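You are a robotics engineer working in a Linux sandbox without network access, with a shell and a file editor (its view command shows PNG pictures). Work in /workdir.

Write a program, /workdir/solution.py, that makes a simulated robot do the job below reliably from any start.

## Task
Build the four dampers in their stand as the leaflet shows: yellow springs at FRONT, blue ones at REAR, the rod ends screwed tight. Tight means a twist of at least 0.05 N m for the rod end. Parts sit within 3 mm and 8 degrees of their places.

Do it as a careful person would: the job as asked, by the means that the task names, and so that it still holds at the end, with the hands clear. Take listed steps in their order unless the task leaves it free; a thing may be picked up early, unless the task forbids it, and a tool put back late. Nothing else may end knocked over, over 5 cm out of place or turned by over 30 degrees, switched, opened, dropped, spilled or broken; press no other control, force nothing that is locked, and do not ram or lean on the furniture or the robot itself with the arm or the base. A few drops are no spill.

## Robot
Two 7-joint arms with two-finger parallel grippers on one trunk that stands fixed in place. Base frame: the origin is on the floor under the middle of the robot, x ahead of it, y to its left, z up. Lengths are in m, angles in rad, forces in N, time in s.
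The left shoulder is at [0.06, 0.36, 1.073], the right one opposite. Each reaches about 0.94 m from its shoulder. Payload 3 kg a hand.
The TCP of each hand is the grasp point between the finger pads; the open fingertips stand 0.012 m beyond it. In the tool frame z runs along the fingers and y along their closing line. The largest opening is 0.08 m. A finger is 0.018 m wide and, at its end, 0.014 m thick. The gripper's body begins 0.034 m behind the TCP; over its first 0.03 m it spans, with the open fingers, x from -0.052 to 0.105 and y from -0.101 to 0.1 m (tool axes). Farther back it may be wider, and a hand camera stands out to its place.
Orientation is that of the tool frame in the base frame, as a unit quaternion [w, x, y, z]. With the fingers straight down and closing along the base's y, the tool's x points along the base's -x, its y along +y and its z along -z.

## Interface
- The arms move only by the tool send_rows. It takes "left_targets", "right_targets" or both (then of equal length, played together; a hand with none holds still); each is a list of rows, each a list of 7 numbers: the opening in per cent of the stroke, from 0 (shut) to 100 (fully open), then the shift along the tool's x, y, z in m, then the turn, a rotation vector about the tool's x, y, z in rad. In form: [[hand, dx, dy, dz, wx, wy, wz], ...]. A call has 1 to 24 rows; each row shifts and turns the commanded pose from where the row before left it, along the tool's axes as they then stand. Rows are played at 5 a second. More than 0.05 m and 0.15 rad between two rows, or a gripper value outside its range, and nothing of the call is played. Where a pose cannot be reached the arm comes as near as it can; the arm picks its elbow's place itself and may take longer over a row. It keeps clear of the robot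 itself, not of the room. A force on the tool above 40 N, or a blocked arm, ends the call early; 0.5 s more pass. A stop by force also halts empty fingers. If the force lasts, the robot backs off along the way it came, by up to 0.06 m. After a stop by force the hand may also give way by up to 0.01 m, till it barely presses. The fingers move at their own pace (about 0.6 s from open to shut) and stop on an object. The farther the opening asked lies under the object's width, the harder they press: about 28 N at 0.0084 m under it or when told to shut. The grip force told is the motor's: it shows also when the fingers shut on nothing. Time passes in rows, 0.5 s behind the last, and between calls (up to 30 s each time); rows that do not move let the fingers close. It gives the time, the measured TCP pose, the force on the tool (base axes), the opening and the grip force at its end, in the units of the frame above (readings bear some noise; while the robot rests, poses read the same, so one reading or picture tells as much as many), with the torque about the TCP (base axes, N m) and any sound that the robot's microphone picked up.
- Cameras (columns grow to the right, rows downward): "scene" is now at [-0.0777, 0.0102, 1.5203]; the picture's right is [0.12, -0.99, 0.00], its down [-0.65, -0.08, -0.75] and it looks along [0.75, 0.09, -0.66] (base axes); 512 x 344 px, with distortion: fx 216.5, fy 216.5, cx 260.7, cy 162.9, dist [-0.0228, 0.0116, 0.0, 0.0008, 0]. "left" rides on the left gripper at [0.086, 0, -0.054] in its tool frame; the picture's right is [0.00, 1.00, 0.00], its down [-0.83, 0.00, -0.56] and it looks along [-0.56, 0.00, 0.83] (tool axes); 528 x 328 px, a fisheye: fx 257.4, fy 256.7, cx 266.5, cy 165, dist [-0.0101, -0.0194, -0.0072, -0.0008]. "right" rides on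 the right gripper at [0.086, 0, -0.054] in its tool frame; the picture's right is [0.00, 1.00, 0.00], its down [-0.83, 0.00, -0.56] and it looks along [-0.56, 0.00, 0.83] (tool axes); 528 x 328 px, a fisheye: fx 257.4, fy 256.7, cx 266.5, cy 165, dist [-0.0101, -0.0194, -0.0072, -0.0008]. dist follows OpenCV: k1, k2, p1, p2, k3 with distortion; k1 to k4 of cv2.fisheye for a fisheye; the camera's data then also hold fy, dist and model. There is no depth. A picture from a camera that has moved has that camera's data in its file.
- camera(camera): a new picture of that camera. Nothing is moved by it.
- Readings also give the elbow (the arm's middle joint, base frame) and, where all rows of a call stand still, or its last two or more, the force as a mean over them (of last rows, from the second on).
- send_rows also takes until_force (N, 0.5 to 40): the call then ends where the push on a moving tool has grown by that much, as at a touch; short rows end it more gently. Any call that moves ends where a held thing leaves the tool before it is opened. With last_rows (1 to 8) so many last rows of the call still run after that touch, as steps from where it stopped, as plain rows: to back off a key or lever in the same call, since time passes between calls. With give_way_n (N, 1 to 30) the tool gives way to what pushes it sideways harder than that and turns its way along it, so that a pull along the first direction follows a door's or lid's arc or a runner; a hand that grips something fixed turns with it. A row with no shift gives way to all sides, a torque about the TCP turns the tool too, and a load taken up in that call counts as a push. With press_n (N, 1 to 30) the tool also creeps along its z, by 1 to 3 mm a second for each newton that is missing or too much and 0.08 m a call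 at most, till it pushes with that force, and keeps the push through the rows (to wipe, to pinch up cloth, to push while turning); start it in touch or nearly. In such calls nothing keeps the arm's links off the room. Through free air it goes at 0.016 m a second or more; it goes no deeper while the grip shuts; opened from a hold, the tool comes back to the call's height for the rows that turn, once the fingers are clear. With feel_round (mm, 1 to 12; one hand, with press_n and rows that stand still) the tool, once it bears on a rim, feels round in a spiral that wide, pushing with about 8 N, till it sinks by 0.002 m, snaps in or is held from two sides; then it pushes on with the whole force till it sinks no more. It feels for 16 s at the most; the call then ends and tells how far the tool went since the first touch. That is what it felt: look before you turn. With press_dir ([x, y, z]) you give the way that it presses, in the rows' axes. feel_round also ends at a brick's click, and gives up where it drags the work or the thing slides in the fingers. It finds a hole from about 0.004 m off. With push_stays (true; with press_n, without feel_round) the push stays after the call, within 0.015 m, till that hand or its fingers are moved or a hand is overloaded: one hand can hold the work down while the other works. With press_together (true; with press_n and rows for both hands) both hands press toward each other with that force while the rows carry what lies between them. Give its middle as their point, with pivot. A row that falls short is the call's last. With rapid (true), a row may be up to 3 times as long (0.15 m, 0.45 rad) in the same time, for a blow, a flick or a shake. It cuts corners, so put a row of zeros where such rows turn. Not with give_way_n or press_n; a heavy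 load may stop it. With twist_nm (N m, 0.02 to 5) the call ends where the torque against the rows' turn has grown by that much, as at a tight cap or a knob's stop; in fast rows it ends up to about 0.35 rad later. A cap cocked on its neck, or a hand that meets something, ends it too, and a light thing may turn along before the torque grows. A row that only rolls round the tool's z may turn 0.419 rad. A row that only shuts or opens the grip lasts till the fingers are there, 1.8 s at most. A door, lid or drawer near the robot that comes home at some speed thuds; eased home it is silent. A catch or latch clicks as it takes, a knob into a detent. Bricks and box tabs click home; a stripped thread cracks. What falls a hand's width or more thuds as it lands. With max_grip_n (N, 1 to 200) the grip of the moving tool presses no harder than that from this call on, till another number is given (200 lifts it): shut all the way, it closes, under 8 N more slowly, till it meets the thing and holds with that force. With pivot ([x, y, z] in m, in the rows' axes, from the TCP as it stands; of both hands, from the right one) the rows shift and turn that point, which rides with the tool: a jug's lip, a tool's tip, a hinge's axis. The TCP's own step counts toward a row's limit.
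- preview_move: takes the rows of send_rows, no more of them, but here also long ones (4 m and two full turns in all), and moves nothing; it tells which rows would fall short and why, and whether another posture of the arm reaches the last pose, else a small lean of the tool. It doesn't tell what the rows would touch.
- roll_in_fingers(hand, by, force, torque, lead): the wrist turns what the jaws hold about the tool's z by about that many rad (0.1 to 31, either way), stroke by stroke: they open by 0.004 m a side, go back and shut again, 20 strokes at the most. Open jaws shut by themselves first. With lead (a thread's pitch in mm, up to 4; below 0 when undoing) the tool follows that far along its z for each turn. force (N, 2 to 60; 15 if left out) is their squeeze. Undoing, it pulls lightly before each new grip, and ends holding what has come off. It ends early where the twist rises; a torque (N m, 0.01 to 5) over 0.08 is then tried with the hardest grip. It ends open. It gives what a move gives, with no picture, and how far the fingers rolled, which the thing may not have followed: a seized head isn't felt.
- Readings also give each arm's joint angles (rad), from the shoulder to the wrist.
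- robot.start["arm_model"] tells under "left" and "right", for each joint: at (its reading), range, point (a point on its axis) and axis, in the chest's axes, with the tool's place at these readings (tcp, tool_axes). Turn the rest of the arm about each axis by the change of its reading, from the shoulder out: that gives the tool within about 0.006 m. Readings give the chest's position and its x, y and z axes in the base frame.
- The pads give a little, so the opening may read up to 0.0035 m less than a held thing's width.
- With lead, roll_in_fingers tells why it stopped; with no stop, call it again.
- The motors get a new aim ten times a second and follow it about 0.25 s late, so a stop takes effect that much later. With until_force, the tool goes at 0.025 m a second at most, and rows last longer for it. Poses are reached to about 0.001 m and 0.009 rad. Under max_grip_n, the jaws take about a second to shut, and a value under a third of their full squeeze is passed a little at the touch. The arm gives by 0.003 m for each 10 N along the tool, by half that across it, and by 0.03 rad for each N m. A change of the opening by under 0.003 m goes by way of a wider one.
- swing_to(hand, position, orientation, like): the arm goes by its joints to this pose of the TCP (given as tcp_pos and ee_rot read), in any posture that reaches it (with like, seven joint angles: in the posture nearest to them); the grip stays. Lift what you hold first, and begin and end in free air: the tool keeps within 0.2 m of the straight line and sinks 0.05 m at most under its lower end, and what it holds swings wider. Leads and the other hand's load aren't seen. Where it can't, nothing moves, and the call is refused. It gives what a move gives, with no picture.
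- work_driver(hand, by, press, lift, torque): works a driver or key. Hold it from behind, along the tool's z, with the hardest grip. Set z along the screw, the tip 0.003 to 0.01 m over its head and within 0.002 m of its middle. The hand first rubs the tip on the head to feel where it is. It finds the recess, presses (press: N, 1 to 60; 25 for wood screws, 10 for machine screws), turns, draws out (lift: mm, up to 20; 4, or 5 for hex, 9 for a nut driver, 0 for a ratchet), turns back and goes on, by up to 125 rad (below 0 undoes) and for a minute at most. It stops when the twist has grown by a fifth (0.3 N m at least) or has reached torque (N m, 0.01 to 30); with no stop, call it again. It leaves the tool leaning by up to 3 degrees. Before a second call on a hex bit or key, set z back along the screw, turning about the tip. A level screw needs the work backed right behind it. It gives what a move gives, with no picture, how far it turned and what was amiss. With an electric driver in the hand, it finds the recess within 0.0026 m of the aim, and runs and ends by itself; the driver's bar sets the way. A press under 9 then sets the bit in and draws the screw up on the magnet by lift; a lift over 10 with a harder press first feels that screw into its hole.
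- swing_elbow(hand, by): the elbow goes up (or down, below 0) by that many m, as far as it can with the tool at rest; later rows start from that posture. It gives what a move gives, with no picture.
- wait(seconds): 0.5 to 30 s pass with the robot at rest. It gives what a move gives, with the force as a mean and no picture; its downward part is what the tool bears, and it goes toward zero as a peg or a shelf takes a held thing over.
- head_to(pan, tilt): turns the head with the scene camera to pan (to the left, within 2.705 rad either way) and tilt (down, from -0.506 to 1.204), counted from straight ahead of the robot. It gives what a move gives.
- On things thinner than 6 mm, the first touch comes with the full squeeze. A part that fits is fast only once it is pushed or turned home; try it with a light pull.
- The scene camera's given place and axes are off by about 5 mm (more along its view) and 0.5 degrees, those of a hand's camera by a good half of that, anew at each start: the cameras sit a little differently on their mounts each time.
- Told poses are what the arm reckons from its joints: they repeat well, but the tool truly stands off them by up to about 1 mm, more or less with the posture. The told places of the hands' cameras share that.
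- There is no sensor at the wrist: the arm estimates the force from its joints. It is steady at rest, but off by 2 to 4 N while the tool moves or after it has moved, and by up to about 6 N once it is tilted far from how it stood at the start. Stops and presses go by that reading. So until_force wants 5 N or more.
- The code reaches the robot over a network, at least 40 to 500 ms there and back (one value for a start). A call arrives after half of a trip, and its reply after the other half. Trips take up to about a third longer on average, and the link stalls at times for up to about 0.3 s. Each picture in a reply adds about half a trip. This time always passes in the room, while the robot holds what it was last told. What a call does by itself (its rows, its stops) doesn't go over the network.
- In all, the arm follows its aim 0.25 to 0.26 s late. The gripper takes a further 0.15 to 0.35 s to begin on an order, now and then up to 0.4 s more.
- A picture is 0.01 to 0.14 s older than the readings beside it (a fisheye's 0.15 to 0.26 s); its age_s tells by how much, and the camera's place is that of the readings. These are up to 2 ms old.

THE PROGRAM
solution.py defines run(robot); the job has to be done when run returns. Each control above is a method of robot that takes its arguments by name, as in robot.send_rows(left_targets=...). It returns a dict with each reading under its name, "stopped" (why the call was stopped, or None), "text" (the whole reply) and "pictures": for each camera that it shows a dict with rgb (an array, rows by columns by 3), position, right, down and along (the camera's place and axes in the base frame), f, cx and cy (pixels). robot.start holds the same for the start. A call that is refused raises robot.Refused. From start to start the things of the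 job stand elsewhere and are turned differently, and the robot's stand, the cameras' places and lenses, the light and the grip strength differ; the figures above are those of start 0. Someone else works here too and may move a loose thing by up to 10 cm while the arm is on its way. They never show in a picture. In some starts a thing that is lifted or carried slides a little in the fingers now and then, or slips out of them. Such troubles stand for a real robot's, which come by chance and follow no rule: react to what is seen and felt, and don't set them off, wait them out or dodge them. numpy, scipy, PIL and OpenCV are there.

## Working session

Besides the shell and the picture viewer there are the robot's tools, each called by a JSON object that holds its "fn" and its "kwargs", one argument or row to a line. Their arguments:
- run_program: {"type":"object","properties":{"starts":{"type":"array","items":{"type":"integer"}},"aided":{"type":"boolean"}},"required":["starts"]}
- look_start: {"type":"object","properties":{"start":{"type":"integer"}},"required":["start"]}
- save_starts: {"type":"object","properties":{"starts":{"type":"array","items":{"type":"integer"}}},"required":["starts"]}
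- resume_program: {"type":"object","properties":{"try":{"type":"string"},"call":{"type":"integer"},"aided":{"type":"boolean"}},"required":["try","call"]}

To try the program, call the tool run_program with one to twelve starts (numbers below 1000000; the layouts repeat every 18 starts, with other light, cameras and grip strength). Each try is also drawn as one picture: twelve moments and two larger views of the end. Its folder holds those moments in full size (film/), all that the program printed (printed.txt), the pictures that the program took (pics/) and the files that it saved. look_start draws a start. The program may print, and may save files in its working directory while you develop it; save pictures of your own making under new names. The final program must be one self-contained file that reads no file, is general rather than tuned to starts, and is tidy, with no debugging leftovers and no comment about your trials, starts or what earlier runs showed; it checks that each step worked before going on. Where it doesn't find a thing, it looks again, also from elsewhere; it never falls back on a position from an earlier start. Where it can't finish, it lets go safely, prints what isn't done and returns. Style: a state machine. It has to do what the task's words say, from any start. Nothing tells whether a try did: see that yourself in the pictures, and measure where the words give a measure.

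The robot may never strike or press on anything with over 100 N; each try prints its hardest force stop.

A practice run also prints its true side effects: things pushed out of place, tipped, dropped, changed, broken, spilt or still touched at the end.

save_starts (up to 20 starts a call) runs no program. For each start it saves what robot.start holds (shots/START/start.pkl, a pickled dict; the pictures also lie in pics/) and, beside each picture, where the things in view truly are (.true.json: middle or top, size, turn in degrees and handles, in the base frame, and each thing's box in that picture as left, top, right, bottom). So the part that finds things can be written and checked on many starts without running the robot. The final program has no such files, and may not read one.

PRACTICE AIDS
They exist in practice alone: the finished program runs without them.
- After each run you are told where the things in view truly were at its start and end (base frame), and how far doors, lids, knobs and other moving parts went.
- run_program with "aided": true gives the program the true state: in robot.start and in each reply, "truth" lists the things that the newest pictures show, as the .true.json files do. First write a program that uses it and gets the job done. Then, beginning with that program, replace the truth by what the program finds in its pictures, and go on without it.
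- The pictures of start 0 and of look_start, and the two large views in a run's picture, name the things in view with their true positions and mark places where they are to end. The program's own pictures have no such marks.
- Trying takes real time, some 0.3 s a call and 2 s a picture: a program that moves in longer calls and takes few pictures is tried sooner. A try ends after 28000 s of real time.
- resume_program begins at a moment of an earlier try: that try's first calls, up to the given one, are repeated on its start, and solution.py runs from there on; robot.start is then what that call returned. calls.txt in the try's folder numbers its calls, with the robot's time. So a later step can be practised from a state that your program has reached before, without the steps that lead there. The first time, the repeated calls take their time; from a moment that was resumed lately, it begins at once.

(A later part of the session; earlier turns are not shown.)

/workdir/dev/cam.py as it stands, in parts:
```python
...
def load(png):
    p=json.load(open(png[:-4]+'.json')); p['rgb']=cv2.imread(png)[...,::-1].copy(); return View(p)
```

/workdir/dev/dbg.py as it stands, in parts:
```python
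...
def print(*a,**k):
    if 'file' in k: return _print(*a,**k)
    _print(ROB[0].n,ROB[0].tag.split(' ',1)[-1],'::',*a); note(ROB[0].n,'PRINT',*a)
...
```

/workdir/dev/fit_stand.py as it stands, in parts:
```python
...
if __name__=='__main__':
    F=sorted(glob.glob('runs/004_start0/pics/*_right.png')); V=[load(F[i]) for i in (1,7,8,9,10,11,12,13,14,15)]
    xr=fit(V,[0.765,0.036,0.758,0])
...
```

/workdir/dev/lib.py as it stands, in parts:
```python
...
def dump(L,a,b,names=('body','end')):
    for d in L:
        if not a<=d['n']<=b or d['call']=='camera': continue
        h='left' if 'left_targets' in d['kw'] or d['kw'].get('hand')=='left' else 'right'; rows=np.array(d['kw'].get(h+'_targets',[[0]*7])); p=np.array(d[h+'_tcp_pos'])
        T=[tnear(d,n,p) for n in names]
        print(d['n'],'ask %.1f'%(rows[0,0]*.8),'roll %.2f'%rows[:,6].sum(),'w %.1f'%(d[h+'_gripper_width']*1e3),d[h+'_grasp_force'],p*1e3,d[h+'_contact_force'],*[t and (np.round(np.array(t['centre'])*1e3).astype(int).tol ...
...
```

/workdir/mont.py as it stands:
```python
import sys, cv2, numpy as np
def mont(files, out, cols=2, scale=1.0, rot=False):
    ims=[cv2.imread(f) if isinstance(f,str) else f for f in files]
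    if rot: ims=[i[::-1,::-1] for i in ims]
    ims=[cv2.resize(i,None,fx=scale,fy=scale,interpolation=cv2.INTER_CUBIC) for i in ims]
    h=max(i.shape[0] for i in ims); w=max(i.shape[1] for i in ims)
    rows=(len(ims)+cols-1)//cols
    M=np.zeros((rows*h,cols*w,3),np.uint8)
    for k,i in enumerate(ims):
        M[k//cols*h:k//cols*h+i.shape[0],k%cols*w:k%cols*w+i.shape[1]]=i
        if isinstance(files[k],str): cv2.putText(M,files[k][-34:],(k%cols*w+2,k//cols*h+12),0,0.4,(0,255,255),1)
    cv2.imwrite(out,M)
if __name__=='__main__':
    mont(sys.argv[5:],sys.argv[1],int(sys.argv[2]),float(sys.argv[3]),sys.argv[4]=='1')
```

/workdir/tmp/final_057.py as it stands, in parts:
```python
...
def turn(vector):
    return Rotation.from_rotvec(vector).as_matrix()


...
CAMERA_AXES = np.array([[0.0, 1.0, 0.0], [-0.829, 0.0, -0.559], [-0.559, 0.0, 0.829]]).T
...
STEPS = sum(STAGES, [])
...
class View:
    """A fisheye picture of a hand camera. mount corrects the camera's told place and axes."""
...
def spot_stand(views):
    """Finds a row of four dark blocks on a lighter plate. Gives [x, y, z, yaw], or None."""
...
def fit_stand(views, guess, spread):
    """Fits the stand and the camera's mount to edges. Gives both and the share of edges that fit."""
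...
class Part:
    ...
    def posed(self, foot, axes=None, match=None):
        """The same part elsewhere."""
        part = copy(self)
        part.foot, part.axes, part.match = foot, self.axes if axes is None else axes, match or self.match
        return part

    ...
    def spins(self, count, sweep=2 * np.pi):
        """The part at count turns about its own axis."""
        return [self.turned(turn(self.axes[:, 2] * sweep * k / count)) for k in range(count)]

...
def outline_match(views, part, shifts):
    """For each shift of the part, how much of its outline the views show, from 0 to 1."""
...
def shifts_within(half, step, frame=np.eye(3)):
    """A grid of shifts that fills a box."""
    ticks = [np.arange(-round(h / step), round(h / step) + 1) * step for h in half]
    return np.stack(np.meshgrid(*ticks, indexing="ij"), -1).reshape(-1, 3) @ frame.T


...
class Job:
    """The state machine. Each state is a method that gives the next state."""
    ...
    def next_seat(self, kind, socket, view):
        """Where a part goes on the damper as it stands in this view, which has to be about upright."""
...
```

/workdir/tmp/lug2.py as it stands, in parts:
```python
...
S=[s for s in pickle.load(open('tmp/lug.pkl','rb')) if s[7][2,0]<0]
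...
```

```bash
cd /workdir && sed -n 1080,1546p solution.py
```

```text
            other.move(other.aim - 0.08 * other.axes[:, 2], step=0.02)
        other.park()
        if self.held is None and abs(self.arm.read("joint angles")[2]) > 0.7:
            self.arm.park()
        return self.arm

    def in_hand(self):
        place, axes = self.arm.pose()
        return self.held.posed(place + axes @ self.held.foot, axes @ self.held.axes)

    def note_held(self, part):
        place, axes = self.arm.pose()
        self.held = part.posed((part.foot - place) @ axes, axes.T @ part.axes)

    def close_on(self, grasp):
        """Brings a hand that hovers over a part to its grasp and shuts it."""
        arm, place = self.arms[grasp.hand], grasp.hand_at(grasp.part)[0]
        arm.move(place, step=0.005, until_force=15)
        arm.settle(place)
        arm.set_jaws(grasp.part.spec.jaws[2])
        if not arm.holds(grasp):
            raise Trouble(f"the fingers did not get the {grasp.part.kind}")
        self.arm, self.grasp = arm, grasp
        self.note_held(grasp.part)

    def check_grip(self):
        if not self.arm.holds(self.grasp):
            raise Trouble(f"the {self.held.kind} slipped out of the fingers")

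    def lift_out(self):
        self.arm.move(np.r_[self.arm.aim[:2], min(self.arm.aim[2] + 0.03, CARRY_HEIGHT)], step=0.008)
        self.check_grip()

    def carry_low(self, place, axes):
        """Carries the part to a pose. It stays low while it has room, so that it cannot fall far."""
        arm, obstacles, hull = self.arm, self.obstacles(self.grasp.part), self.held.hull()
        level = np.r_[place[:2], arm.aim[2]]

        def has_room(pose):
            return (arm.slack(*pose) > 0.012 and clearance(*pose, arm.width(), obstacles) > 0.007
                    and cdist(pose[0] + hull @ pose[1].T, obstacles).min() > 0.012)

        def route(bend):
            poses = [(spot, arm.axes) for spot in np.linspace(arm.aim, bend, 5)]
            poses += zip(np.linspace(bend, level, 41), arm.turning(level, axes, 40))
            free = list(takewhile(has_room, poses))
            left_over = np.linalg.norm(free[-1][0] - level) if len(free) > 5 else np.inf
            return left_over + 0.5 * np.linalg.norm(bend - arm.aim), bend, free

        sidesteps = [arm.aim + 0.04 * heading(angle) for angle in middles(0, 2 * np.pi, 12)]
        sidesteps = [spot for spot in sidesteps if spot[0] > min(arm.aim[0], BENCH_MIDDLE[0])]  # not toward the edge
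        cost, bend, free = min(map(route, [arm.aim] + sidesteps), key=lambda found: found[0])
        trays_known = len(self.pegs) in (8, 16)
        if trays_known and cost < np.linalg.norm(level - arm.aim):
            arm.move(bend, step=0.01)
            self.check_grip()
            arm.move(*free[-1], step=0.02)
            self.check_grip()
        if np.linalg.norm(level - arm.aim) < 0.003:
            arm.move(place, axes)
        else:
            arm.travel(place, axes)

    def let_go(self):
        """Takes the load off the part, then opens."""
        self.arm.push(self.arm.pose()[0] + UP * 0.0004)
        self.arm.set_jaws(self.held.spec.jaws[0])
        self.held = None

    def set_down(self, goal):
        axes = self.grasp.hand_at(goal)[1]
        place = goal.foot - axes @ self.held.foot
        self.arm.travel(np.r_[place[:2], CARRY_HEIGHT], axes)
        if self.arm.push(place + UP * 0.016, step=0.005, until_force=15):
            self.arm.settle(place + UP * 0.016)
            self.arm.lower(place)
        self.let_go()
        self.arm.rise()

    def lifts_damper(self, socket):
        """Tries with a light pull whether the rod end has taken the thread."""
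        arm, rest = self.arm, self.arm.pose()[0]
        views = []
        for height in (0.002, 0.007):
            arm.push(rest + UP * height)
            views.append(arm.look())
        lifted = rose_with_hand(*views, stack(self.built(socket)[1:], self.seat("rod end", socket)))
        if lifted:
            arm.lower(rest)
        return lifted

    # ------------------------------------------------------------ planning

    def plan_to_seat(self, part, giving=None, from_socket=None):
        """Plans to put a part on the step's damper; giving is the grasp of a hand that holds it out."""
        goals = self.seat(*self.step).spins(2 if part.kind == "body" else 36)
        if giving:
            hand, at_part = OTHER[giving.hand], hand_hull(*giving.hand_at(part), part.spec.jaws[1])
        else:
            hand, at_part = self.hand_for(part.foot), self.obstacles(part, from_socket)
        grips, at_goal = top_grips(part, bool(giving)), self.obstacles(part, self.step[1])
        return plan_grasp(self.arms[hand], part, grips, goals, at_goal, at_part)

    def plan_to_pass(self, part):
        """Plans to take up a fallen part by its lower end and to hold its top out to the other hand."""
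        obstacles, grasps, plans = self.obstacles(part), [], []
        ways = [part, part.turned(turn(UP * np.pi), part.length / 2)] if "spring" in part.kind else [part]
        for arm, way in product(self.arms.values(), ways):
            grips = fallen_grips(way, part.spec.low_grip, 0.1 if part.kind == "rod end" else 0.4)
            grasps += rate_grips(arm, way, grips, obstacles)
        for grasp in sorted(grasps, key=lambda grasp: grasp.cost):
            if plans and grasp.cost + 8 > min(cheapest(plans).cost, WORST_COST):
                break
            pitch = np.clip(np.arctan2(-grasp.axes[2, 0], -grasp.axes[2, 2]), -np.pi / 2, np.pi / 2)
            if part.kind == "body" and grasp.axes[2, 0] > -0.975:  # the camera has to see the lug slantwise from below
                continue
            axes = tool_axes(-SIDE[grasp.hand] * np.sign(pitch) * np.pi / 2, pitch) @ grasp.axes.T
            goal = part.posed(MEETING_PLACE - axes @ grasp.place, axes)
            plans.append(grasp._replace(goal=goal, cost=grasp.cost + self.plan_to_seat(goal, grasp).cost))
        return cheapest(plans)

    def plan_to_shift(self, part):
        """Plans to lay a fallen part that is hard to get at on a clear spot, its top away from the robot."""
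        obstacles, middle, plans = self.obstacles(part), part.length / 2, []
        height = BENCH_MIDDLE[2] + part.at(middle)[2] - part.hull()[:, 2].min()
        spots = np.r_[MEETING_PLACE[:2], height] + shifts_within((0.02, 0.12, 0), 0.02)
        spot = spots[(cdist(spots, obstacles).min(1).clip(0, 0.07) + 0.1 * spots[:, 0]).argmax()]
        skews = [0, -0.3, 0.3, -0.6, 0.6, -0.9, 0.9] + [-1.57, 1.57] * (part.kind != "body")
        ways = [(0.95, skew) for skew in skews] + [(0.36, 0), (1.15, 0)] if part.lies() else [(0.95, 0)]
        for arm, (share, skew) in product(self.arms.values(), ways):
            goals = [part.turned(turn(UP * (yaw - skew - part.bearing()))) for yaw in (-0.7, 0, 0.7)]
            goals = [goal.posed(goal.foot + spot - goal.at(middle)) for goal in goals]
            plan = plan_grasp(arm, part, fallen_grips(part, share * middle, 0.7, skew), goals, obstacles)
            plans.append(plan._replace(cost=plan.cost + 4 * abs(share - 1) + skew_cost(part, skew, obstacles)))
        return cheapest(plans)

    def plan_to_straighten(self, hinge, axis, high):
        """Plans to take the step's damper by its top; it leans along this axis and has risen by so much."""
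        socket = self.step[1]
        top = self.seat(self.built(socket)[:3][-1], socket)
        leaning, obstacles = top.turned(tipped(axis), hinge[2] - top.foot[2]), self.obstacles(top, socket)
        leaning = leaning.posed(leaning.at(np.clip(high, 0, 0.005)))
        on_the_way = np.concatenate([obstacles - back * unit(axis) for back in (0, 0.01, 0.02, 0.03)])
        return cheapest(plan_grasp(arm, leaning, top_grips(leaning), [top], obstacles, on_the_way)
                        for arm in self.arms.values())

    def plan_for_stray(self, part):
        """Gives a grasp for a part outside its tray, and the state that follows the pick."""
        if part.stands():
            return self.plan_to_seat(part), self.carry_part
        direct, detour = self.plan_to_pass(part), self.plan_to_shift(part)
        if min(detour.cost + DETOUR_COST, WORST_COST) < direct.cost:
            return detour, self.lay_aside
        return direct, self.hold_out

    # ------------------------------------------------------------ states: finding things

    def find_stand(self):
        """Measures the stand with one arm, and with it the mount of that arm's camera."""
        arm = self.use("left" if "right" in self.stand else "right")
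        guess = spot_stand(self.survey())
        if guess is None:
            raise Trouble("the stand is not seen")
        for _ in range(3):
            views = self.look_at_stand(guess)
            guesses = [guess + np.r_[k * SOCKET_PITCH * heading(guess[3] + np.pi / 2), 0] for k in range(-3, 4)]
            fits = [fit_stand(views, near, STAND_AND_MOUNT) for near in guesses + list(self.stand.values())]
            stand, mount, share = max(fits, key=lambda fit: fit[2])
            if share < 0.55 or np.linalg.norm((stand - guess)[:2]) < SOCKET_PITCH / 2:
                break
            guess = stand
        if share < 0.55:
            raise Trouble("the stand is not seen clearly")
        if any(np.linalg.norm((stand - other)[:2]) > 0.01 for other in self.stand.values()):
            self.stand.clear()
            raise Trouble("the arms see the stand in different places")
        self.stand[arm.hand], arm.mount = stand, mount
        self.setbacks.clear()
        self.take_stock(arm.hand)
        return self.next_step if len(self.stand) == 2 else self.find_stand

    def next_step(self):
        """Takes the stages in their order. Within a stage, a step that keeps failing waits for the others."""
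        given_up = [socket for (_, socket), count in self.setbacks.items() if count >= PATIENCE]
        for stage in STAGES:
            steps = [step for step in stage if step not in self.done and step[1] not in given_up]
            if steps:
                self.step = min(steps, key=lambda step: self.setbacks[step] > 3)
                return {"tightening": self.find_eye, "inspection": self.inspect}.get(self.step[0], self.find_part)
        return self.finish

    def find_part(self):
        """Chooses a part from its tray. One that is missing there is looked for first, while there is most room."""
        kind = self.step[0]
        if not any(part.kind == kind for part in self.stock):
            self.take_stock(KINDS[kind].hand)
        wanted = sum(step[0] == kind and step not in self.done for step in STEPS)
        at_hand = sum(part.kind == kind for part in self.stock)
        if at_hand == 0 or at_hand < wanted and self.setbacks[self.step] < 5:
            return self.find_stray
        return self.choose_part

    def choose_part(self):
        grasps = [self.plan_to_seat(part) for part in self.stock if part.kind == self.step[0]]
        if not grasps:
            raise Trouble(f"no {self.step[0]} is seen that a hand can get at")
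        self.grasp, self.after_pick = cheapest(grasps), self.carry_part
        return self.pick_part

    def find_stray(self):
        """Searches the whole bench for a part that has fallen or been moved."""
        kind, socket = self.step
        sample = whole_damper(DAMPERS[socket][1]) if ("rod end", socket) in self.done else Part(kind)
        for hand in (sample.spec.hand, OTHER[sample.spec.hand]):
            views = self.take_stock(hand)
            guesses = [guess for floor in BENCH_MIDDLE[2] + np.array([0, TRAY_HEIGHT - 0.002])
                       for guess in self.spot(self.without_known(views), sample, floor, sample.spec.fallen)]
            for guess in sorted(guesses, key=lambda part: -part.match)[:3]:
                part = measure_stray(self.without_known(self.look_round(guess.at(guess.length / 2))), guess)
                if part.clear():
                    self.grasp, self.after_pick = self.plan_for_stray(part)
                    if self.grasp.cost < WORST_COST:
                        return self.pick_part
        return self.choose_part

    # ------------------------------------------------------------ states: putting a part on

    def pick_part(self):
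        grasp, part = self.grasp, self.grasp.part
        if grasp.cost > WORST_COST:
            raise Trouble(f"there is no room to take the {part.kind}")
        arm = self.use(grasp.hand)
        self.stock = [other for other in self.stock if other is not part]
        place, axes = grasp.hand_at(part)
        arm.misses.append((place, axes))
        above = part.at(part.length + 0.03) - place if part.stands() else UP * 0.04
        arm.rise()
        arm.opening = grasp.opening
        arm.travel(place + above, axes)
        found = find_again(arm.look(), part)
        if not found.confirmed():
            raise Trouble(f"the {part.kind} is no longer where it was")
        place, axes = grasp.hand_at(found)
        arm.move(place + 0.7 * above, axes)
        self.close_on(grasp._replace(part=found))
        arm.misses.pop()
        return self.after_pick

    def carry_part(self):
        axes = self.grasp.hand_at(self.grasp.goal)[1]
        self.lift_out()
        self.carry_low(self.seat(*self.step).at(KINDS[self.step[0]].entry + 0.03) - axes @ self.held.foot, axes)
        self.check_grip()
        return self.insert_part

    def insert_part(self):
        """Lowers the part to its seat; where it catches, looks again and tries a little to the side."""
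        arm, (kind, socket) = self.arm, self.step
        entry, axes = KINDS[kind].entry, arm.axes
        nudges = [(ahead, aside, 0) for ahead, aside in NUDGES]
        if kind == "body":
            nudges[1:1] = [(0, 0, twist) for twist in (0.14, -0.14, 0.28, -0.28)]
        for ahead, aside, twist in nudges:
            view = arm.look()
            self.measure_held(view)
            if self.in_hand().lean() > 0.06:
                axes = tipped(axes @ self.held.axes[:, 2]).T @ axes
            turned = turn(UP * twist) @ axes
            place = (self.next_seat(kind, socket, view).foot - turned @ self.held.foot
                     + turn(UP * arm.yaw_of(arm.aim, axes)) @ [ahead, aside, 0] * MM)
            arm.settle(place + UP * (entry + 0.005), turned)
            high = arm.lower(place, entry * (kind == "body"))
            self.check_grip()
            if high < max(0.003, entry / 3) and (kind != "rod end" or self.lifts_damper(socket)):
                self.let_go()
                return self.check_part
            arm.move(place + UP * (max(entry, high) + 0.02), step=0.005)
        raise Trouble(f"the {kind} does not go in")

    def check_part(self):
        arm, (kind, socket) = self.arm, self.step
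        arm.move(np.r_[arm.aim[:2], CARRY_HEIGHT - 0.035], step=0.008)
        view = arm.look()
        seat = self.seat(kind, socket, view)
        found = best_match([view], seat.spins(12 if kind == "rod end" else 1, np.pi),
                           shifts_within((0.0015, 0.0015, 0.001), 0.0005))
        if not found.confirmed():
            raise Trouble(f"the {kind} is not seen in its place")
        self.done.add(self.step)
        return self.next_step

    # ------------------------------------------------------------ states: screwing a rod end down

    def measure_eye(self):
        """Looks at the step's rod end with the nearer arm. Gives it and how far it is screwed down."""
        place = self.seat("rod end", self.step[1]).foot
        self.use(self.hand_for(place))
        views = self.look_round(place)
        seat = self.seat("rod end", self.step[1], views[1])
        eye = best_match(views, seat.spins(24, np.pi), shifts_within((0.0015, 0.0015, 0.003), 0.0005) - UP * 0.002)
        eye = fit_part(views, eye, np.array([0.0005, 0.0005, 0.001, 0.005, 0.005, 0.1]))
        if not eye.confirmed():
            raise Trouble("the rod end is not seen on its rod")
        return eye, seat.foot[2] - eye.foot[2]

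    def find_eye(self):
        self.eye, _ = self.measure_eye()
        self.arm.set_gap(RUNNING_GAP)
        return self.run_down

    def run_down(self):
        """Turns the rod end till it is snug, with the jaws as a spanner that is lifted off between half turns."""
        arm, socket = self.arm, self.step[1]
        first = arm.middle_yaw(self.eye.foot) + 2.5
        yaw, sunk = self.eye.yaw(), self.seat("rod end", socket).foot[2] - self.eye.foot[2]
        for _ in range(24):
            yaw, height = first - (first - yaw) % np.pi, 0.029 - np.clip(sunk, 0, THREAD_TRAVEL)
            arm.move(self.seat("rod end", socket).at(height + 0.014), tool_axes(yaw), swing=0.14)
            view = arm.look()
            seat = self.next_seat("rod end", socket, view)
            eye = best_match([view], seat.spins(24, np.pi), shifts_within((0.002, 0.002, 0.003), 0.0005) - UP * 0.002)
            if abs(wrap(eye.yaw() - yaw, np.pi)) > 0.4:
                yaw = eye.yaw()
                continue
            place = seat.at(height)
            arm.settle(place + UP * 0.011)
            arm.push(place + UP * 0.005)
            if arm.pose()[0][2] - arm.aim[2] > 0.0018:
                raise Trouble("the jaws do not go over the rod end's eye")
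            arm.move(place, step=0.003)
            while yaw > first - 3.55 and arm.twist() < SNUG and arm.width() < 0.0128:
                angle = arm.roll(min(0.3 if arm.twist() > 0.016 else 0.7, yaw - first + 3.6))
                yaw, sunk = yaw - angle, sunk + angle * THREAD_LEAD
            snug = arm.twist() >= SNUG or arm.width() >= 0.0128
            yaw = self.ease_off(0.35)
            if snug:
                return self.tighten
            arm.move(place + UP * 0.014, step=0.004)
        raise Trouble("the rod end does not run down")

    def ease_off(self, play):
        """Turns the jaws back till they bear no load, then to the middle of their play. Gives their yaw."""
        arm = self.arm
        for _ in range(12):
            if arm.read("grasp_force") < 1.5:
                break
            arm.roll(-0.1)
        yaw = arm.yaw_of(arm.aim, arm.axes) + play
        arm.move(arm.aim, tool_axes(yaw))
        return yaw

    def tighten(self):
        """Turns on with narrower jaws till two readings in a row show the full twist."""
        arm, twists = self.arm, [0.0]
        last = arm.middle_yaw(arm.aim) - 2.55
        arm.set_gap(TIGHTENING_GAP)
        while min(twists[-2:]) < TIGHT and arm.width() < 0.0128 and arm.yaw_of(arm.aim, arm.axes) > last:
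            arm.roll(0.08 if twists[-1] > 0.05 else 0.2)
            twists.append(arm.twist())
        self.ease_off(0.2)
        arm.move(arm.aim + UP * 0.014, step=0.004)
        if min(twists[-2:]) < 0.9 * TIGHT:
            raise Trouble("the rod end is not tight yet")
        self.done.add(self.step)
        return self.next_step

    def inspect(self):
        if self.measure_eye()[1] < THREAD_TRAVEL - 0.0015:
            self.done.discard(("tightening", self.step[1]))
            raise Trouble("the rod end is not all the way down")
        self.done.add(self.step)
        return self.next_step

    # ------------------------------------------------------------ states: after a mishap

    def recover(self):
        """Frees the hand: what it still holds goes back where it came from."""
        arm = self.use(self.arm.hand)
        if self.held is not None and arm.holds(self.grasp):
            with suppress(Trouble):
                if self.after_pick == self.straighten:
                    self.let_go()
                else:
                    self.set_down(self.grasp.part)
        self.held = None
        arm.set_jaws(max(arm.opening, arm.width() + 0.008, 0.02) if arm.opening < 0.03 else arm.opening)
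        arm.rise()
        self.stock = [part for part in self.stock if part.kind != self.step[0]]
        return self.examine if len(self.stand) == 2 else self.find_stand

    def examine(self):
        """Finds out what the step's socket holds, whether that is seated and whether it stands upright."""
        socket = self.step[1]
        self.use(self.hand_for(self.seat("body", socket).foot))
        hinge = self.seat("body", socket).at(0.0055)
        kinds = DAMPERS[socket][:len(self.built(socket)) + 1]
        top = self.top_part(kinds, hinge)
        for kind in kinds[kinds.index(top.kind) + 1 if top else 0:]:
            self.done -= {(kind, socket), ("tightening", socket)}
        if not top and "rod end" in kinds:  # a rod end keeps a fallen damper together
            self.done |= {(kind, socket) for kind in kinds[1:]}
        if not top or self.setbacks[self.step] >= PATIENCE:
            return self.next_step
        axis, upright = (part.at(part.length / 2) - hinge for part in (top, self.seat(top.kind, socket)))
        lean, high = np.arccos(unit(axis)[2]), np.linalg.norm(axis) - upright[2]
        if high > 0.003 + 0.015 * lean and top.kind == self.step[0] != "rod end":
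            self.grasp, self.after_pick = self.plan_to_seat(top, from_socket=socket), self.carry_part
            return self.pick_part
        self.done.add((top.kind, socket))
        if lean > 0.04:
            self.grasp, self.after_pick = self.plan_to_straighten(hinge, axis, high), self.straighten
            return self.pick_part
        return self.next_step

    def straighten(self):
        """Swings a leaning damper upright by its top."""
        place, axes = self.grasp.hand_at(self.grasp.goal)
        self.arm.move(place + UP * 0.003, axes, step=0.002, swing=0.03)
        self.arm.lower(place)
        self.let_go()
        self.setbacks[self.step] += 1
        return self.examine

    def hold_out(self):
        """Turns a fallen part's top toward the other hand."""
        self.lift_out()
        self.arm.travel(MEETING_PLACE, tool_axes())
        self.arm.move(*self.grasp.hand_at(self.grasp.goal))
        self.check_grip()
        if self.held.kind == "body":
            self.note_held(measure_lug(self.arm.look(), self.in_hand()))
        return self.take_over

    def take_over(self):
        """The other hand measures the part that is held out, and takes it from its top."""
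        taker, part, views = self.arms[OTHER[self.arm.hand]], self.in_hand(), []
        taker.opening = self.grasp.opening
        for yaw in np.array([-2.3, -1.57, -0.8]) * SIDE[taker.hand]:
            taker.move(part.at(part.length + 0.06), tipped(part.axes[:, 2]) @ tool_axes(yaw))
            views.append(taker.look())
        found = best_match(views, [part], shifts_within((0.004, 0.004, 0.004), 0.0008))
        found = fit_part(views, found, np.array([0.002, 0.002, 0.002, 0.03, 0.03, 0.0]), pivot=part.length / 2)
        giving = self.grasp._replace(place=-self.held.foot @ self.held.axes, axes=self.held.axes.T)
        grasp = self.plan_to_seat(found if found.match > 0.4 else part, giving)
        if grasp.cost > WORST_COST:
            raise Trouble(f"there is no room to take the {part.kind} over")
        place, axes = grasp.hand_at(grasp.part)
        taker.move(taker.aim, axes)
        taker.move(place + 0.03 * grasp.part.axes[:, 2], step=0.01)
        self.close_on(grasp)
        self.grasp = grasp._replace(part=grasp.goal.posed(np.r_[MEETING_PLACE[:2], BENCH_MIDDLE[2]]))  # to put it down
        self.use(taker.hand)
        return self.carry_part

    def lay_aside(self):
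        self.set_down(self.grasp.goal)
        self.setbacks[self.step] += 1
        return self.next_step

    def finish(self):
        if self.held is not None:
            self.recover()
        self.use(self.arm.hand).park()


def run(robot):
    Job(robot).run()
```

```bash
cd /workdir && for s in 101 104 105 102 106 103; do echo "== $s"; ls runs/057_start$s/pics | grep png | sort -n | sed 's/_left.png/L/;s/_right.png/R/;s/_scene.png/S/' | tr '\n' ' '; echo; done
```

```text
== 101
000L 000R 000S 005R 007R 010R 012R 015R 017R 020R 022R 027R 029R 031R 037L 040L 042L 045L 047L 050L 052L 055L 059L 061L 064L 068L 080L 098L 103L 114L 132L 137L 147L 164L 169L 179L 195L 200L 213L 221L 225L 238L 245L 250L 262L 272L 276L 288L 297L 303R 315R 322R 327R 339R 345R 349R 361R 367R 372R 383R 389R 394R 405R 412R 414R 420R 424R 438R 443R 445R 451R 456R 467R 474R 476R 483R 487R 498R 504R 507R 513R 516R 518R 520R 528R 531R 543R 555R 568R 580R 595R 607R 621R 634R 646R 659R 671R 684R 721L 723L 725L 731L 742L 755L 768L 780L 792L 805L 817L 829L 843L 855L 867L 880L 909L 911L 913L 919L 933L 945L 957L 970L 983L 995L 1007L 1019L 1031L 1047L 1061L 1074L 1099L 1101L 1103L 1109L 1120L 1133L 1146L 1158L 1171L 1184L 1197L 1210L 1222L 1234L 1246L 1258L 1285L 1287L 1289L 1291L 1293L 1295L 1297L 1299L 1301L 1305R 1307R 1309R 
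== 104
000L 000R 000S 004R 007R 009R 012R 014R 017R 019R 022R 026R 028R 030R 035L 037L 040L 042L 045L 047L 050L 052L 057L 059L 061L 065L 080L 099L 104L 115L 132L 137L 147L 164L 168L 178L 195L 199L 214L 223L 227L 239L 247L 251L 263L 272L 276L 288L 297L 303R 315R 323R 327R 339R 346R 350R 362R 370R 375R 386R 395R 399R 401R 403R 407R 419R 421R 423R 427R 439R 447R 450R 456R 460R 471R 478R 480R 486R 490R 502R 507R 509R 515R 519R 531R 537R 539R 545R 548R 550R 552R 556R 558R 571R 583R 596R 610R 623R 635R 647R 660R 672R 684R 697R 710R 756L 759L 761L 765L 777L 789L 802L 814L 826L 838L 851L 863L 875L 888L 900L 912L 945L 947L 949L 953L 965L 980L 992L 1004L 1016L 1028L 1041L 1053L 1065L 1077L 1090L 1102L 1141L 1143L 1145L 1163L 1175L 1188L 1202L 1216L 1228L 1240L 1253L 1265L 1277L 1289L 1301L 1314L 1342L 1344L 1346L 1348L 1350L 1352L 1354L 1356L 1358L 1362R 1364R 1366R 
== 105
000L 000R 000S 005R 007R 009R 012R 014R 017R 019R 022R 026R 028R 030R 035L 037L 040L 043L 045L 048L 050L 053L 057L 059L 061L 065L 078L 095L 100L 111L 128L 133L 143L 160L 165L 175L 191L 196L 208L 217L 221L 233L 241L 245L 258L 267L 271L 283L 291L 297R 311R 319R 323R 335R 342R 347R 358R 368R 372R 384R 391R 395R 397R 399R 403R 414R 416R 418R 422R 433R 438R 440R 447R 451R 462R 468R 470R 476R 480R 492R 497R 499R 505R 509R 521R 527R 529R 535R 538R 540R 542R 561R 575R 588R 601R 613R 625R 638R 650R 662R 675R 688R 701R 713R 750L 752L 754L 758L 770L 784L 796L 810L 822L 836L 848L 860L 875L 887L 899L 912L 947L 949L 951L 955L 967L 979L 991L 1004L 1017L 1029L 1041L 1053L 1065L 1078L 1090L 1102L 1137L 1139L 1141L 1147L 1158L 1170L 1183L 1195L 1207L 1219L 1231L 1245L 1258L 1270L 1282L 1294L 1296L 1298L 1328L 1330L 1332L 1334L 1336L 1338L 1340L 1342L 1344L 1348R 1350R 1352R 
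== 102
000L 000R 000S 004R 007R 009R 011R 014R 016R 019R 021R 026R 028R 030R 035L 037L 040L 042L 045L 047L 050L 052L 057L 059L 061L 065L 077L 095L 100L 111L 128L 133L 144L 161L 165L 175L 193L 197L 210L 218L 222L 234L 242L 246L 260L 269L 273L 285L 294L 300R 312R 320R 324R 336R 343R 347R 360R 370R 374R 386R 392R 396R 408R 412R 414R 420R 424R 436R 442R 444R 451R 455R 466R 472R 474R 481R 485R 496R 502R 504R 510R 513R 515R 517R 523R 536R 548R 561R 573R 586R 598R 611R 623R 635R 648R 660R 672R 708L 710L 713L 717L 730L 742L 755L 767L 781L 794L 806L 818L 831L 844L 856L 868L 899L 901L 903L 909L 921L 933L 945L 957L 970L 982L 994L 1008L 1021L 1033L 1045L 1057L 1085L 1087L 1089L 1093L 1104L 1116L 1129L 1141L 1153L 1166L 1178L 1191L 1203L 1215L 1227L 1229L 1231L 1233L 1235L 1237L 1239L 1246L 1248L 1250L 1252L 1254L 1256L 1260L 1272L 1302L 1304L 1306L 1308L 1310L 1312L 1314L 1316L 1318L 1322R 1324R 1326R 
== 106
000L 000R 000S 005R 007R 009R 012R 015R 017R 020R 022R 027R 029R 031R 037L 040L 042L 045L 047L 050L 052L 055L 059L 061L 063L 068L 080L 099L 104L 115L 132L 137L 147L 164L 168L 178L 194L 198L 213L 219L 224L 236L 244L 248L 260L 268L 272L 285L 292L 298R 310R 317R 321R 333R 341R 345R 357R 363R 368R 379R 387R 391R 402R 407R 409R 411R 415R 417R 419R 426R 428R 435R 439R 450R 455R 457R 463R 467R 479R 486R 488R 494R 498R 510R 515R 517R 523R 526R 528R 530R 537R 548R 561R 573R 585R 599R 611R 626R 638R 652R 665R 678R 691R 724L 726L 728L 732L 743L 756L 769L 781L 793L 806L 818L 830L 843L 855L 869L 882L 916L 918L 920L 924L 937L 950L 963L 977L 990L 1002L 1016L 1029L 1041L 1054L 1067L 1079L 1117L 1119L 1121L 1125L 1137L 1149L 1162L 1164L 1166L 1174L 1187L 1200L 1212L 1214L 1216L 1224L 1237L 1249L 1251L 1254L 1262L 1274L 1276L 1278L 1280L 1282L 1284L 1288L 1290L 1292L 1294L 1296L 1298L 1302L 1315L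 1327L 1339L 1372L 1374L 1376L 1379L 1381L 1383L 1385L 1387L 1389L 1393R 1395R 1397R 
== 103
000L 000R 000S 004R 007R 009R 011R 014R 016R 019R 021R 025R 028R 030R 035L 037L 040L 042L 044L 047L 049L 052L 056L 058L 060L 064L 078L 096L 101L 112L 128L 132L 144L 146L 149L 151L 153L 156L 158L 160L 162L 165L 167L 169L 172L 174L 176L 179L 181L 183L 188R 190R 192R 198L 208L 224L 227L 229L 231L 235L 245L 249L 253L 257L 262L 266L 270L 274L 279L 283L 288L 292L 297L 316L 318L 320L 323L 325L 327L 330L 340L 345L 351L 356L 361L 365L 369L 373L 377L 382L 388L 393L 398L 417L 419L 421L 424L 426L 428L 430L 432L 434L 438R 440R 442R 448L 457L 462L 466L 472L 476L 482L 487L 493L 498L 504L 509L 514L 519L 539L 541L 543L 545L 547L 549L 553L 562L 568L 573L 577L 584L 586L 588L 590L 592L 594L 596L 598L 600L 603L 605L 607L 611L 622L 624R 626R 628R 643R 647R 653R 657R 661R 665R 669R 675R 681R 688R 695R 707R 721R 727L 737L 745L 749L 758L 767L 772L 781L 789L 793L 802L 813L 819R 828R 835R 839R 849R 858R 862R 871R 879R 883R 893R 903R 907R 918R 923R 925R 931R 935R 945R 952R 954R 960R 964R 973R 979R 981R 987R 992R 1001R 1006R 1008R 1014R 1017R 1019R 1021R 1027R 1029R 1041R 1054R 1066R 1078R 1090R 1103R 1115R 1127R 1140R 1152R 1165R 1177R 1204L 1206L 1208L 1214L 1226L 1238L 1250L 1264L 1276L 1289L 1301L 1313L 1326L 1338L 1350L 1363L 1388L 1390L 1392L 1398L 1409L 1422L 1432L 1444L 1456L 1468L 1482L 1494L 1507L 1519L 1521L 1534L 1546L 1559L 1591L 1593L 1595L 1603L 1614L 1626L 1638L 1650L 1662L 1675L 1688L 1700L 1713L 1726L 1738L 1750L 1779L 1781L 1783L 1785L 1787L 1789L 1791L 1793L 1795L 1799R 1801R 1803R 
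```

```bash
cd /workdir && P=runs/057_start; python3 mont.py tmp/m1.png 3 1.0 0 ${P}104/pics/386_right.png ${P}104/pics/395_right.png ${P}104/pics/401_right.png ${P}105/pics/384_right.png ${P}105/pics/391_right.png ${P}105/pics/397_right.png ${P}104/pics/421_right.png ${P}105/pics/416_right.png ${P}103/pics/229_left.png ${P}103/pics/146_left.png ${P}103/pics/167_left.png ${P}103/pics/600_left.png; python3 mont.py tmp/m2.png 3 1.0 0 ${P}102/pics/1227_left.png ${P}102/pics/1239_left.png ${P}102/pics/1248_left.png ${P}106/pics/1162_left.png ${P}106/pics/1276_left.png ${P}106/pics/1296_left.png
```

```text
(no output)
```

View /workdir/tmp/m1.png

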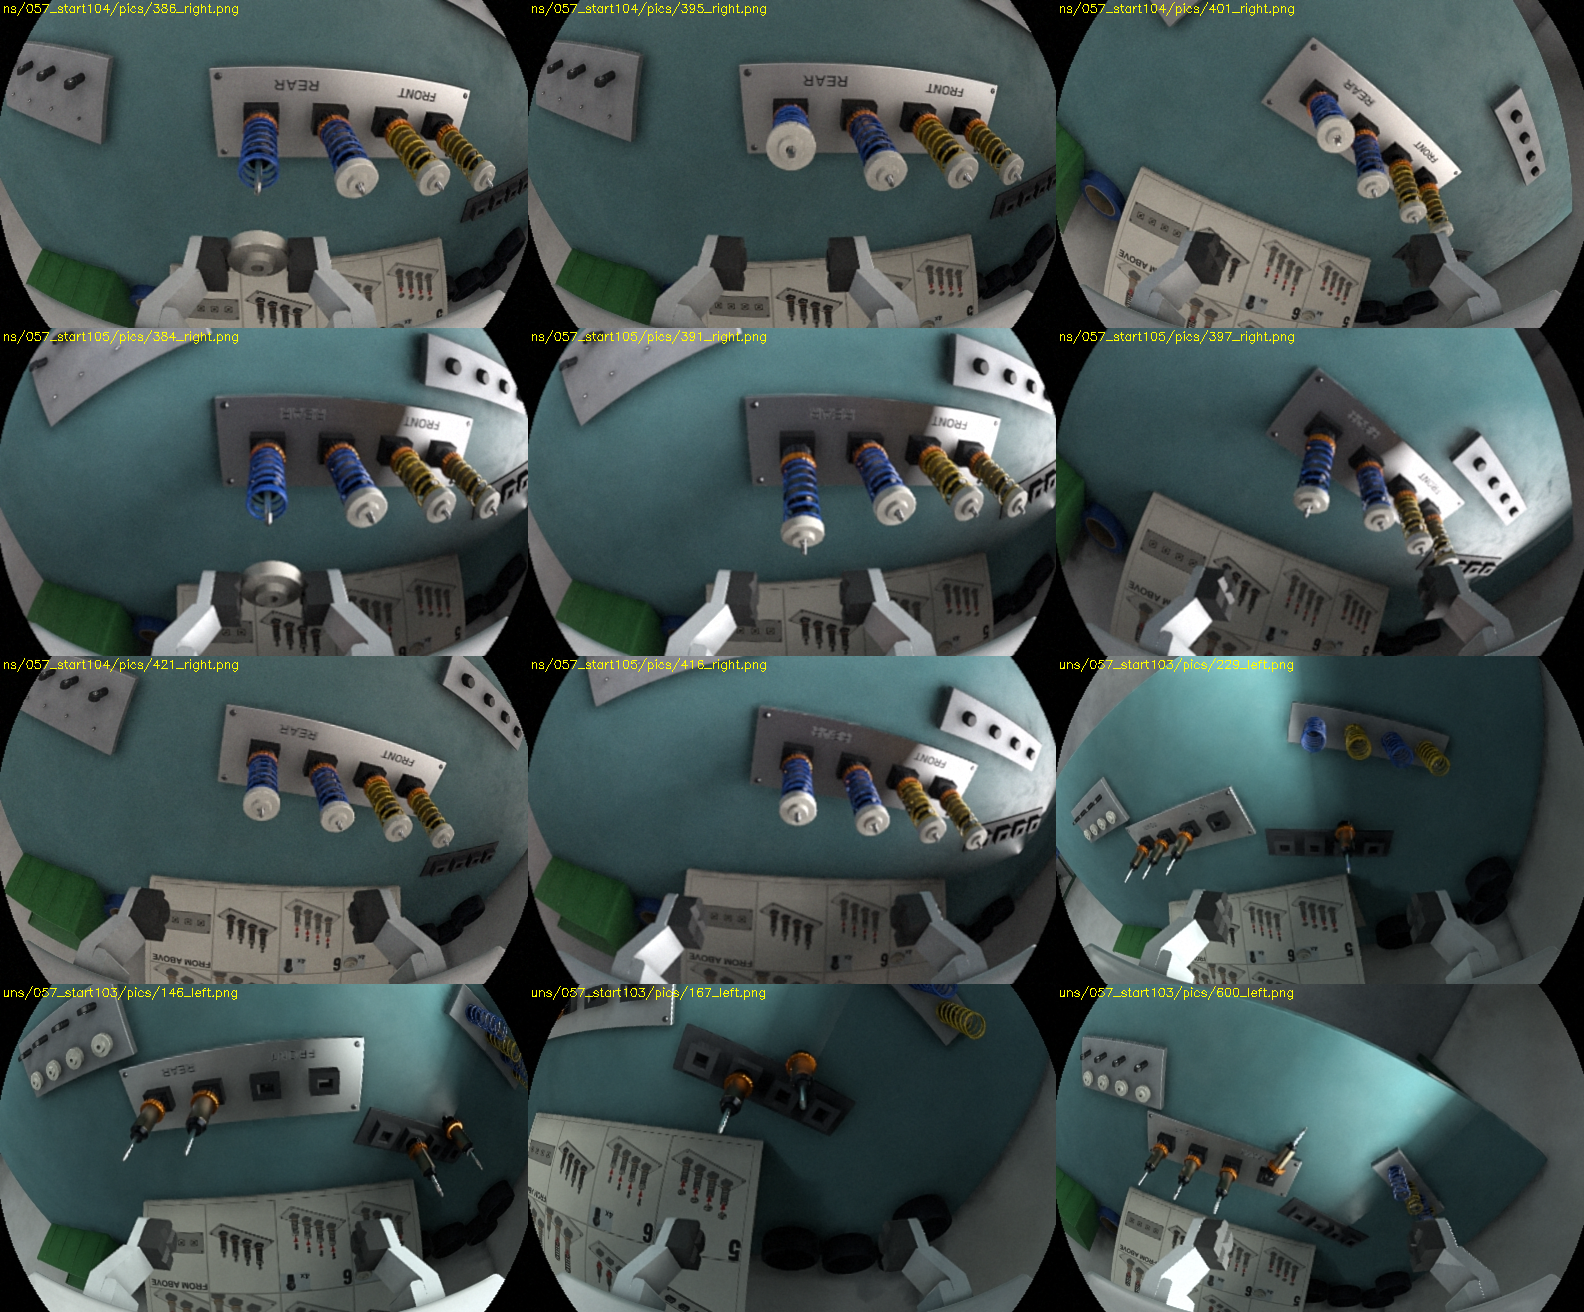

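View /workdir/tmp/m2.png

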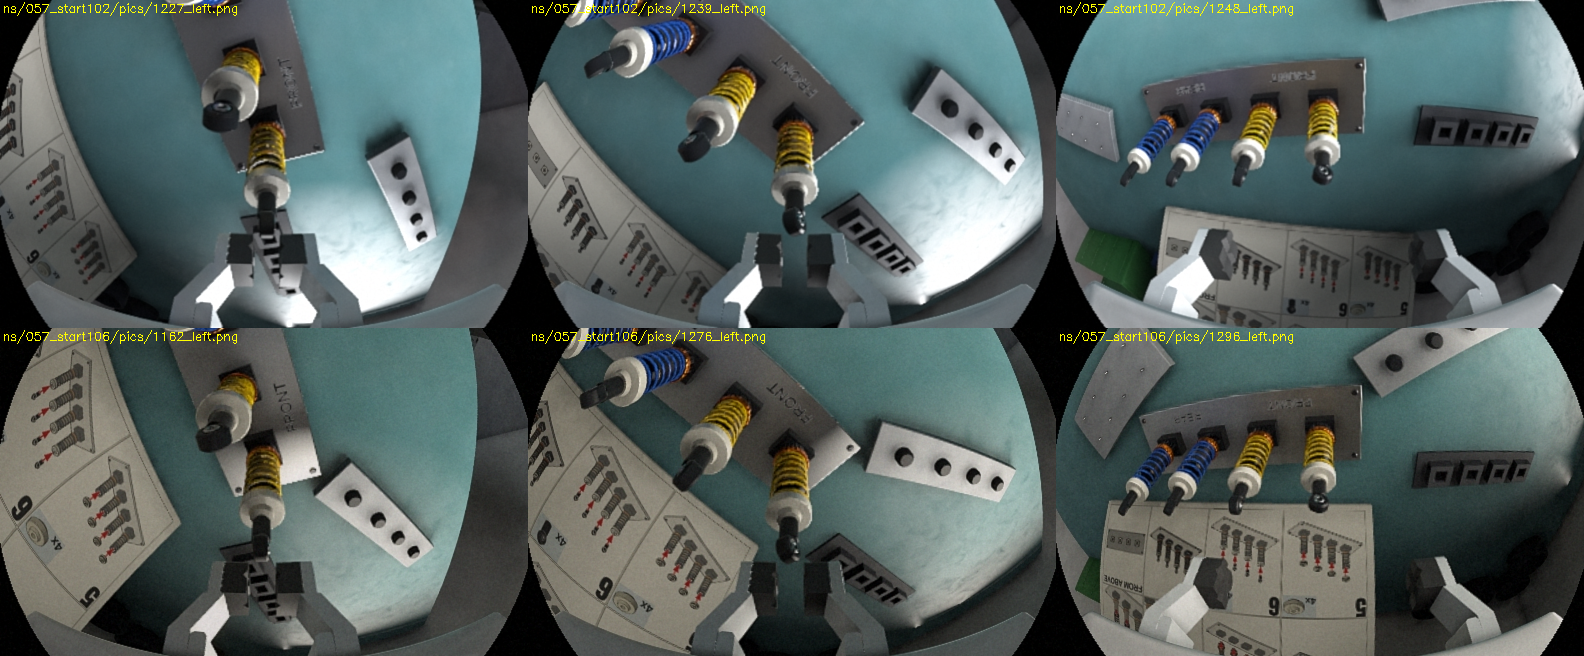

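```bash
cd /workdir && cat runs/057_start102/pics/1227_left.json; echo; nproc; cat mk.sh; ls src dev; cat > dev/eyeyaw.py <<'E'
import sys, glob, json, os, numpy as np, pickle
from PIL import Image
sys.path.insert(0,'/workdir/tmp')
import final_057 as S
from multiprocessing import Pool
def pic(p):
    d=json.load(open(p[:-4]+'.json')); d['rgb']=np.array(Image.open(p).convert('RGB')); return d
def num(p): return int(os.path.basename(p).split('_')[0])
def one(s):
    out=[]
    for hand in ('right','left'):
        L=sorted(glob.glob(f'runs/057_start{s}/pics/*_{hand}.png'),key=num)[1:]
        V=[S.View(pic(p),np.zeros(6),0.08) for p in L[:8]]
        g=S.spot_stand(V[:3])
        stand,mount,share=S.fit_stand(V[3:8],g,S.STAND_AND_MOUNT)
        job=S.Job.__new__(S.Job); job.stand={hand:stand}; job.done=set(S.STEPS[:16])
        job.arm=type('A',(),{'hand':hand})()
        lastR=max(num(p) for p in glob.glob(f'runs/057_start{s}/pics/*.png'))
        for p in L[8:]:
            d=pic(p); v=S.View(d,mount,0.0112)
            axes=v.told_axes@S.CAMERA_AXES.T; tcp=v.told_place-axes@S.CAMERA_PLACE
            for k in range(4):
                seat=job.seat('rod end',k); off=tcp-seat.foot
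                if np.linalg.norm(off[:2])<0.003 and 0.0375<off[2]<0.0445 and axes[2,2]<-0.999 and num(p)>lastR-900:
                    yaw=np.arctan2(-axes[0,1]-axes[1,0],axes[1,1]-axes[0,0])
                    try: seat=job.next_seat('rod end',k,v)
                    except S.Trouble: continue
                    seat=seat.posed(seat.foot,S.turn(S.UP*yaw))
                    m=[S.outline_match([v],q,S.shifts_within((0.002,0.002,0.003),0.0005)-S.UP*0.002).max() for q in seat.spins(24,np.pi)]
                    out.append((s,hand,num(p),k,np.array(m)))
    return out
if __name__=='__main__':
    with Pool(4) as P: R=sum(P.map(one,range(100,112)),[])
    pickle.dump(R,open('tmp/eyeyaw.pkl','wb'))
    print(len(R))
E
time OMP_NUM_THREADS=1 python3 dev/eyeyaw.py
```

```text
{"position": [0.7405, 0.0362, 0.9359], "right": [-0.9574, 0.2888, 0.0029], "down": [0.2398, 0.7893, 0.5653], "along": [0.161, 0.5419, -0.8249], "f": 257.4, "cx": 266.5, "cy": 165.0, "fy": 256.7, "dist": [-0.0101, -0.0194, -0.0072, -0.0008], "model": "fisheye", "age_s": 0.176}
2
#!/bin/bash
cd /workdir; cat src/p0.py src/c0.py src/p1.py $(ls src/p2.py 2>/dev/null) src/p3.py "$@" > solution.py; python3 -c "import ast;ast.parse(open('solution.py').read())"
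dev:
ba.py
base.py
cam.py
dbg.py
dd.py
drop.py
e1.py
e10.py
e11.py
e2.py
e3.py
e4.py
e5.py
e6.py
e7.py
e8.py
e9.py
fit_stand.py
four.py
go.py
lib.py
marg.py
mkres.py
mkset.py
spy.py
story.py
t1.py
two.py
v1.py
v10.py
v2.py
v3.py
v4.py
v5.py
v6.py
v7.py
v8.py
v9.py
w1.py
w2.py
w3.py
w4.py
w5.py
w6.py
w7.py
w8.py
w9.py
x0.py
x1.py
x2.py
x3.py
x4.py
x5.py
x6.py
x7.py
x8.py
x9.py

src:
c0.py
p0.py
p1.py
p2.py
p3.py
p4.py
642
real	0m54.816s
user	1m46.445s
sys	0m1.226s
```

```bash
cd /workdir && cat > tmp/ey2.py <<'E'
import pickle, numpy as np
R=pickle.load(open('tmp/eyeyaw.pkl','rb'))
ang=(np.arange(24)*np.pi/24+np.pi/2)%np.pi-np.pi/2
near=np.abs(ang)<=0.4
for s,h,n,k,m in R:
    if not near[m.argmax()]: print(s,h,n,k,'best %.2f at %.2f; near %.2f; at0 %.2f'%(m.max(),ang[m.argmax()],m[near].max(),m[0]))
good=[m for s,h,n,k,m in R if near[m.argmax()]]
print('best',np.percentile([m.max() for m in good],[0,1,5,25,50]).round(2))
print('angle',np.percentile([ang[m.argmax()] for m in good],[0,1,5,25,50,75,95,99,100]).round(2))
for off in (5,6,8,10,12,-10,-8,-6,-5):
    print(round(off*np.pi/24,2),'margin over the wrong turn',np.percentile([m.max()-m[(m.argmax()+off)%24] for m in good],[1,5,25,50]).round(2))
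E
python3 tmp/ey2.py
```

```text
100 right 525 3 best 0.99 at -0.79; near 0.91; at0 0.75
101 right 528 3 best 0.97 at 1.18; near 0.83; at0 0.78
102 left 1227 0 best 0.96 at 0.79; near 0.92; at0 0.92
102 left 1229 0 best 0.98 at 1.18; near 0.85; at0 0.83
102 left 1231 0 best 0.98 at -0.65; near 0.90; at0 0.83
102 left 1233 0 best 0.96 at 0.79; near 0.81; at0 0.79
102 left 1235 0 best 0.98 at -1.05; near 0.88; at0 0.79
102 left 1237 0 best 0.97 at -0.65; near 0.90; at0 0.87
103 right 1027 3 best 0.99 at -0.79; near 0.90; at0 0.81
103 left 1507 1 best 0.95 at 0.79; near 0.94; at0 0.94
104 right 556 3 best 0.99 at -0.79; near 0.85; at0 0.76
105 left 1294 0 best 0.97 at 0.92; near 0.94; at0 0.85
105 left 1296 0 best 0.94 at -0.92; near 0.80; at0 0.80
106 left 1164 0 best 0.91 at 0.79; near 0.91; at0 0.86
106 left 1166 0 best 0.95 at -0.52; near 0.94; at0 0.85
106 left 1214 0 best 0.94 at 0.79; near 0.89; at0 0.89
106 left 1216 0 best 0.97 at 0.65; near 0.97; at0 0.88
106 left 1249 0 best 0.90 at -0.52; near 0.89; at0 0.86
106 left 1251 0 best 0.94 at 0.79; near 0.90; at0 0.89
106 left 1276 0 best 0.94 at -0.92; near 0.93; at0 0.86
106 left 1278 0 best 0.99 at 1.31; near 0.95; at0 0.83
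106 left 1280 0 best 0.97 at 0.92; near 0.86; at0 0.78
106 left 1282 0 best 0.96 at -0.92; near 0.86; at0 0.86
106 left 1284 0 best 0.98 at -1.44; near 0.86; at0 0.75
107 right 527 3 best 0.99 at -0.65; near 0.98; at0 0.80
110 right 532 3 best 0.98 at -0.79; near 0.88; at0 0.78
111 right 524 3 best 0.98 at -0.92; near 0.86; at0 0.81
best [0.85 0.88 0.89 0.98 0.99]
angle [-0.39 -0.39 -0.13 -0.13  0.    0.13  0.26  0.26  0.39]
0.65 margin over the wrong turn [0.03 0.04 0.1  0.14]
0.79 margin over the wrong turn [0.03 0.06 0.11 0.15]
1.05 margin over the wrong turn [0.04 0.08 0.13 0.17]
1.31 margin over the wrong turn [0.06 0.09 0.15 0.19]
1.57 margin over the wrong turn [0.05 0.1  0.16 0.2 ]
-1.31 margin over the wrong turn [0.05 0.08 0.14 0.18]
-1.05 margin over the wrong turn [0.04 0.08 0.13 0.17]
-0.79 margin over the wrong turn [0.04 0.06 0.11 0.16]
-0.65 margin over the wrong turn [0.01 0.03 0.1  0.14]
```

```bash
cd /workdir && cat > tmp/ey3.py <<'E'
import cv2, sys
sys.path.insert(0,'.')
from mont import mont
L=[(102,n,'left') for n in (1227,1229,1231,1233,1235,1237,1239,1260)]+[(101,528,'right'),(101,531,'right'),(104,556,'right'),(104,558,'right'),(105,1282,'left'),(105,1294,'left'),(105,1296,'left'),(105,1298,'left')]+[(106,n,'left') for n in (1162,1164,1166,1174,1274,1276,1278,1280)]
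ims=[]
for s,n,h in L:
    im=cv2.imread(f'runs/057_start{s}/pics/{n:03d}_{h}.png')[175:255,235:295]
    im=cv2.resize((255*(im/255.)**0.6).astype('uint8'),None,fx=3.3,fy=3.3,interpolation=cv2.INTER_CUBIC)
    cv2.putText(im,f'{s}/{n}',(2,14),0,0.5,(0,0,255),1); ims.append(im)
mont(ims,'tmp/m3.png',8)
E
python3 tmp/ey3.py
```

```text
(no output)
```

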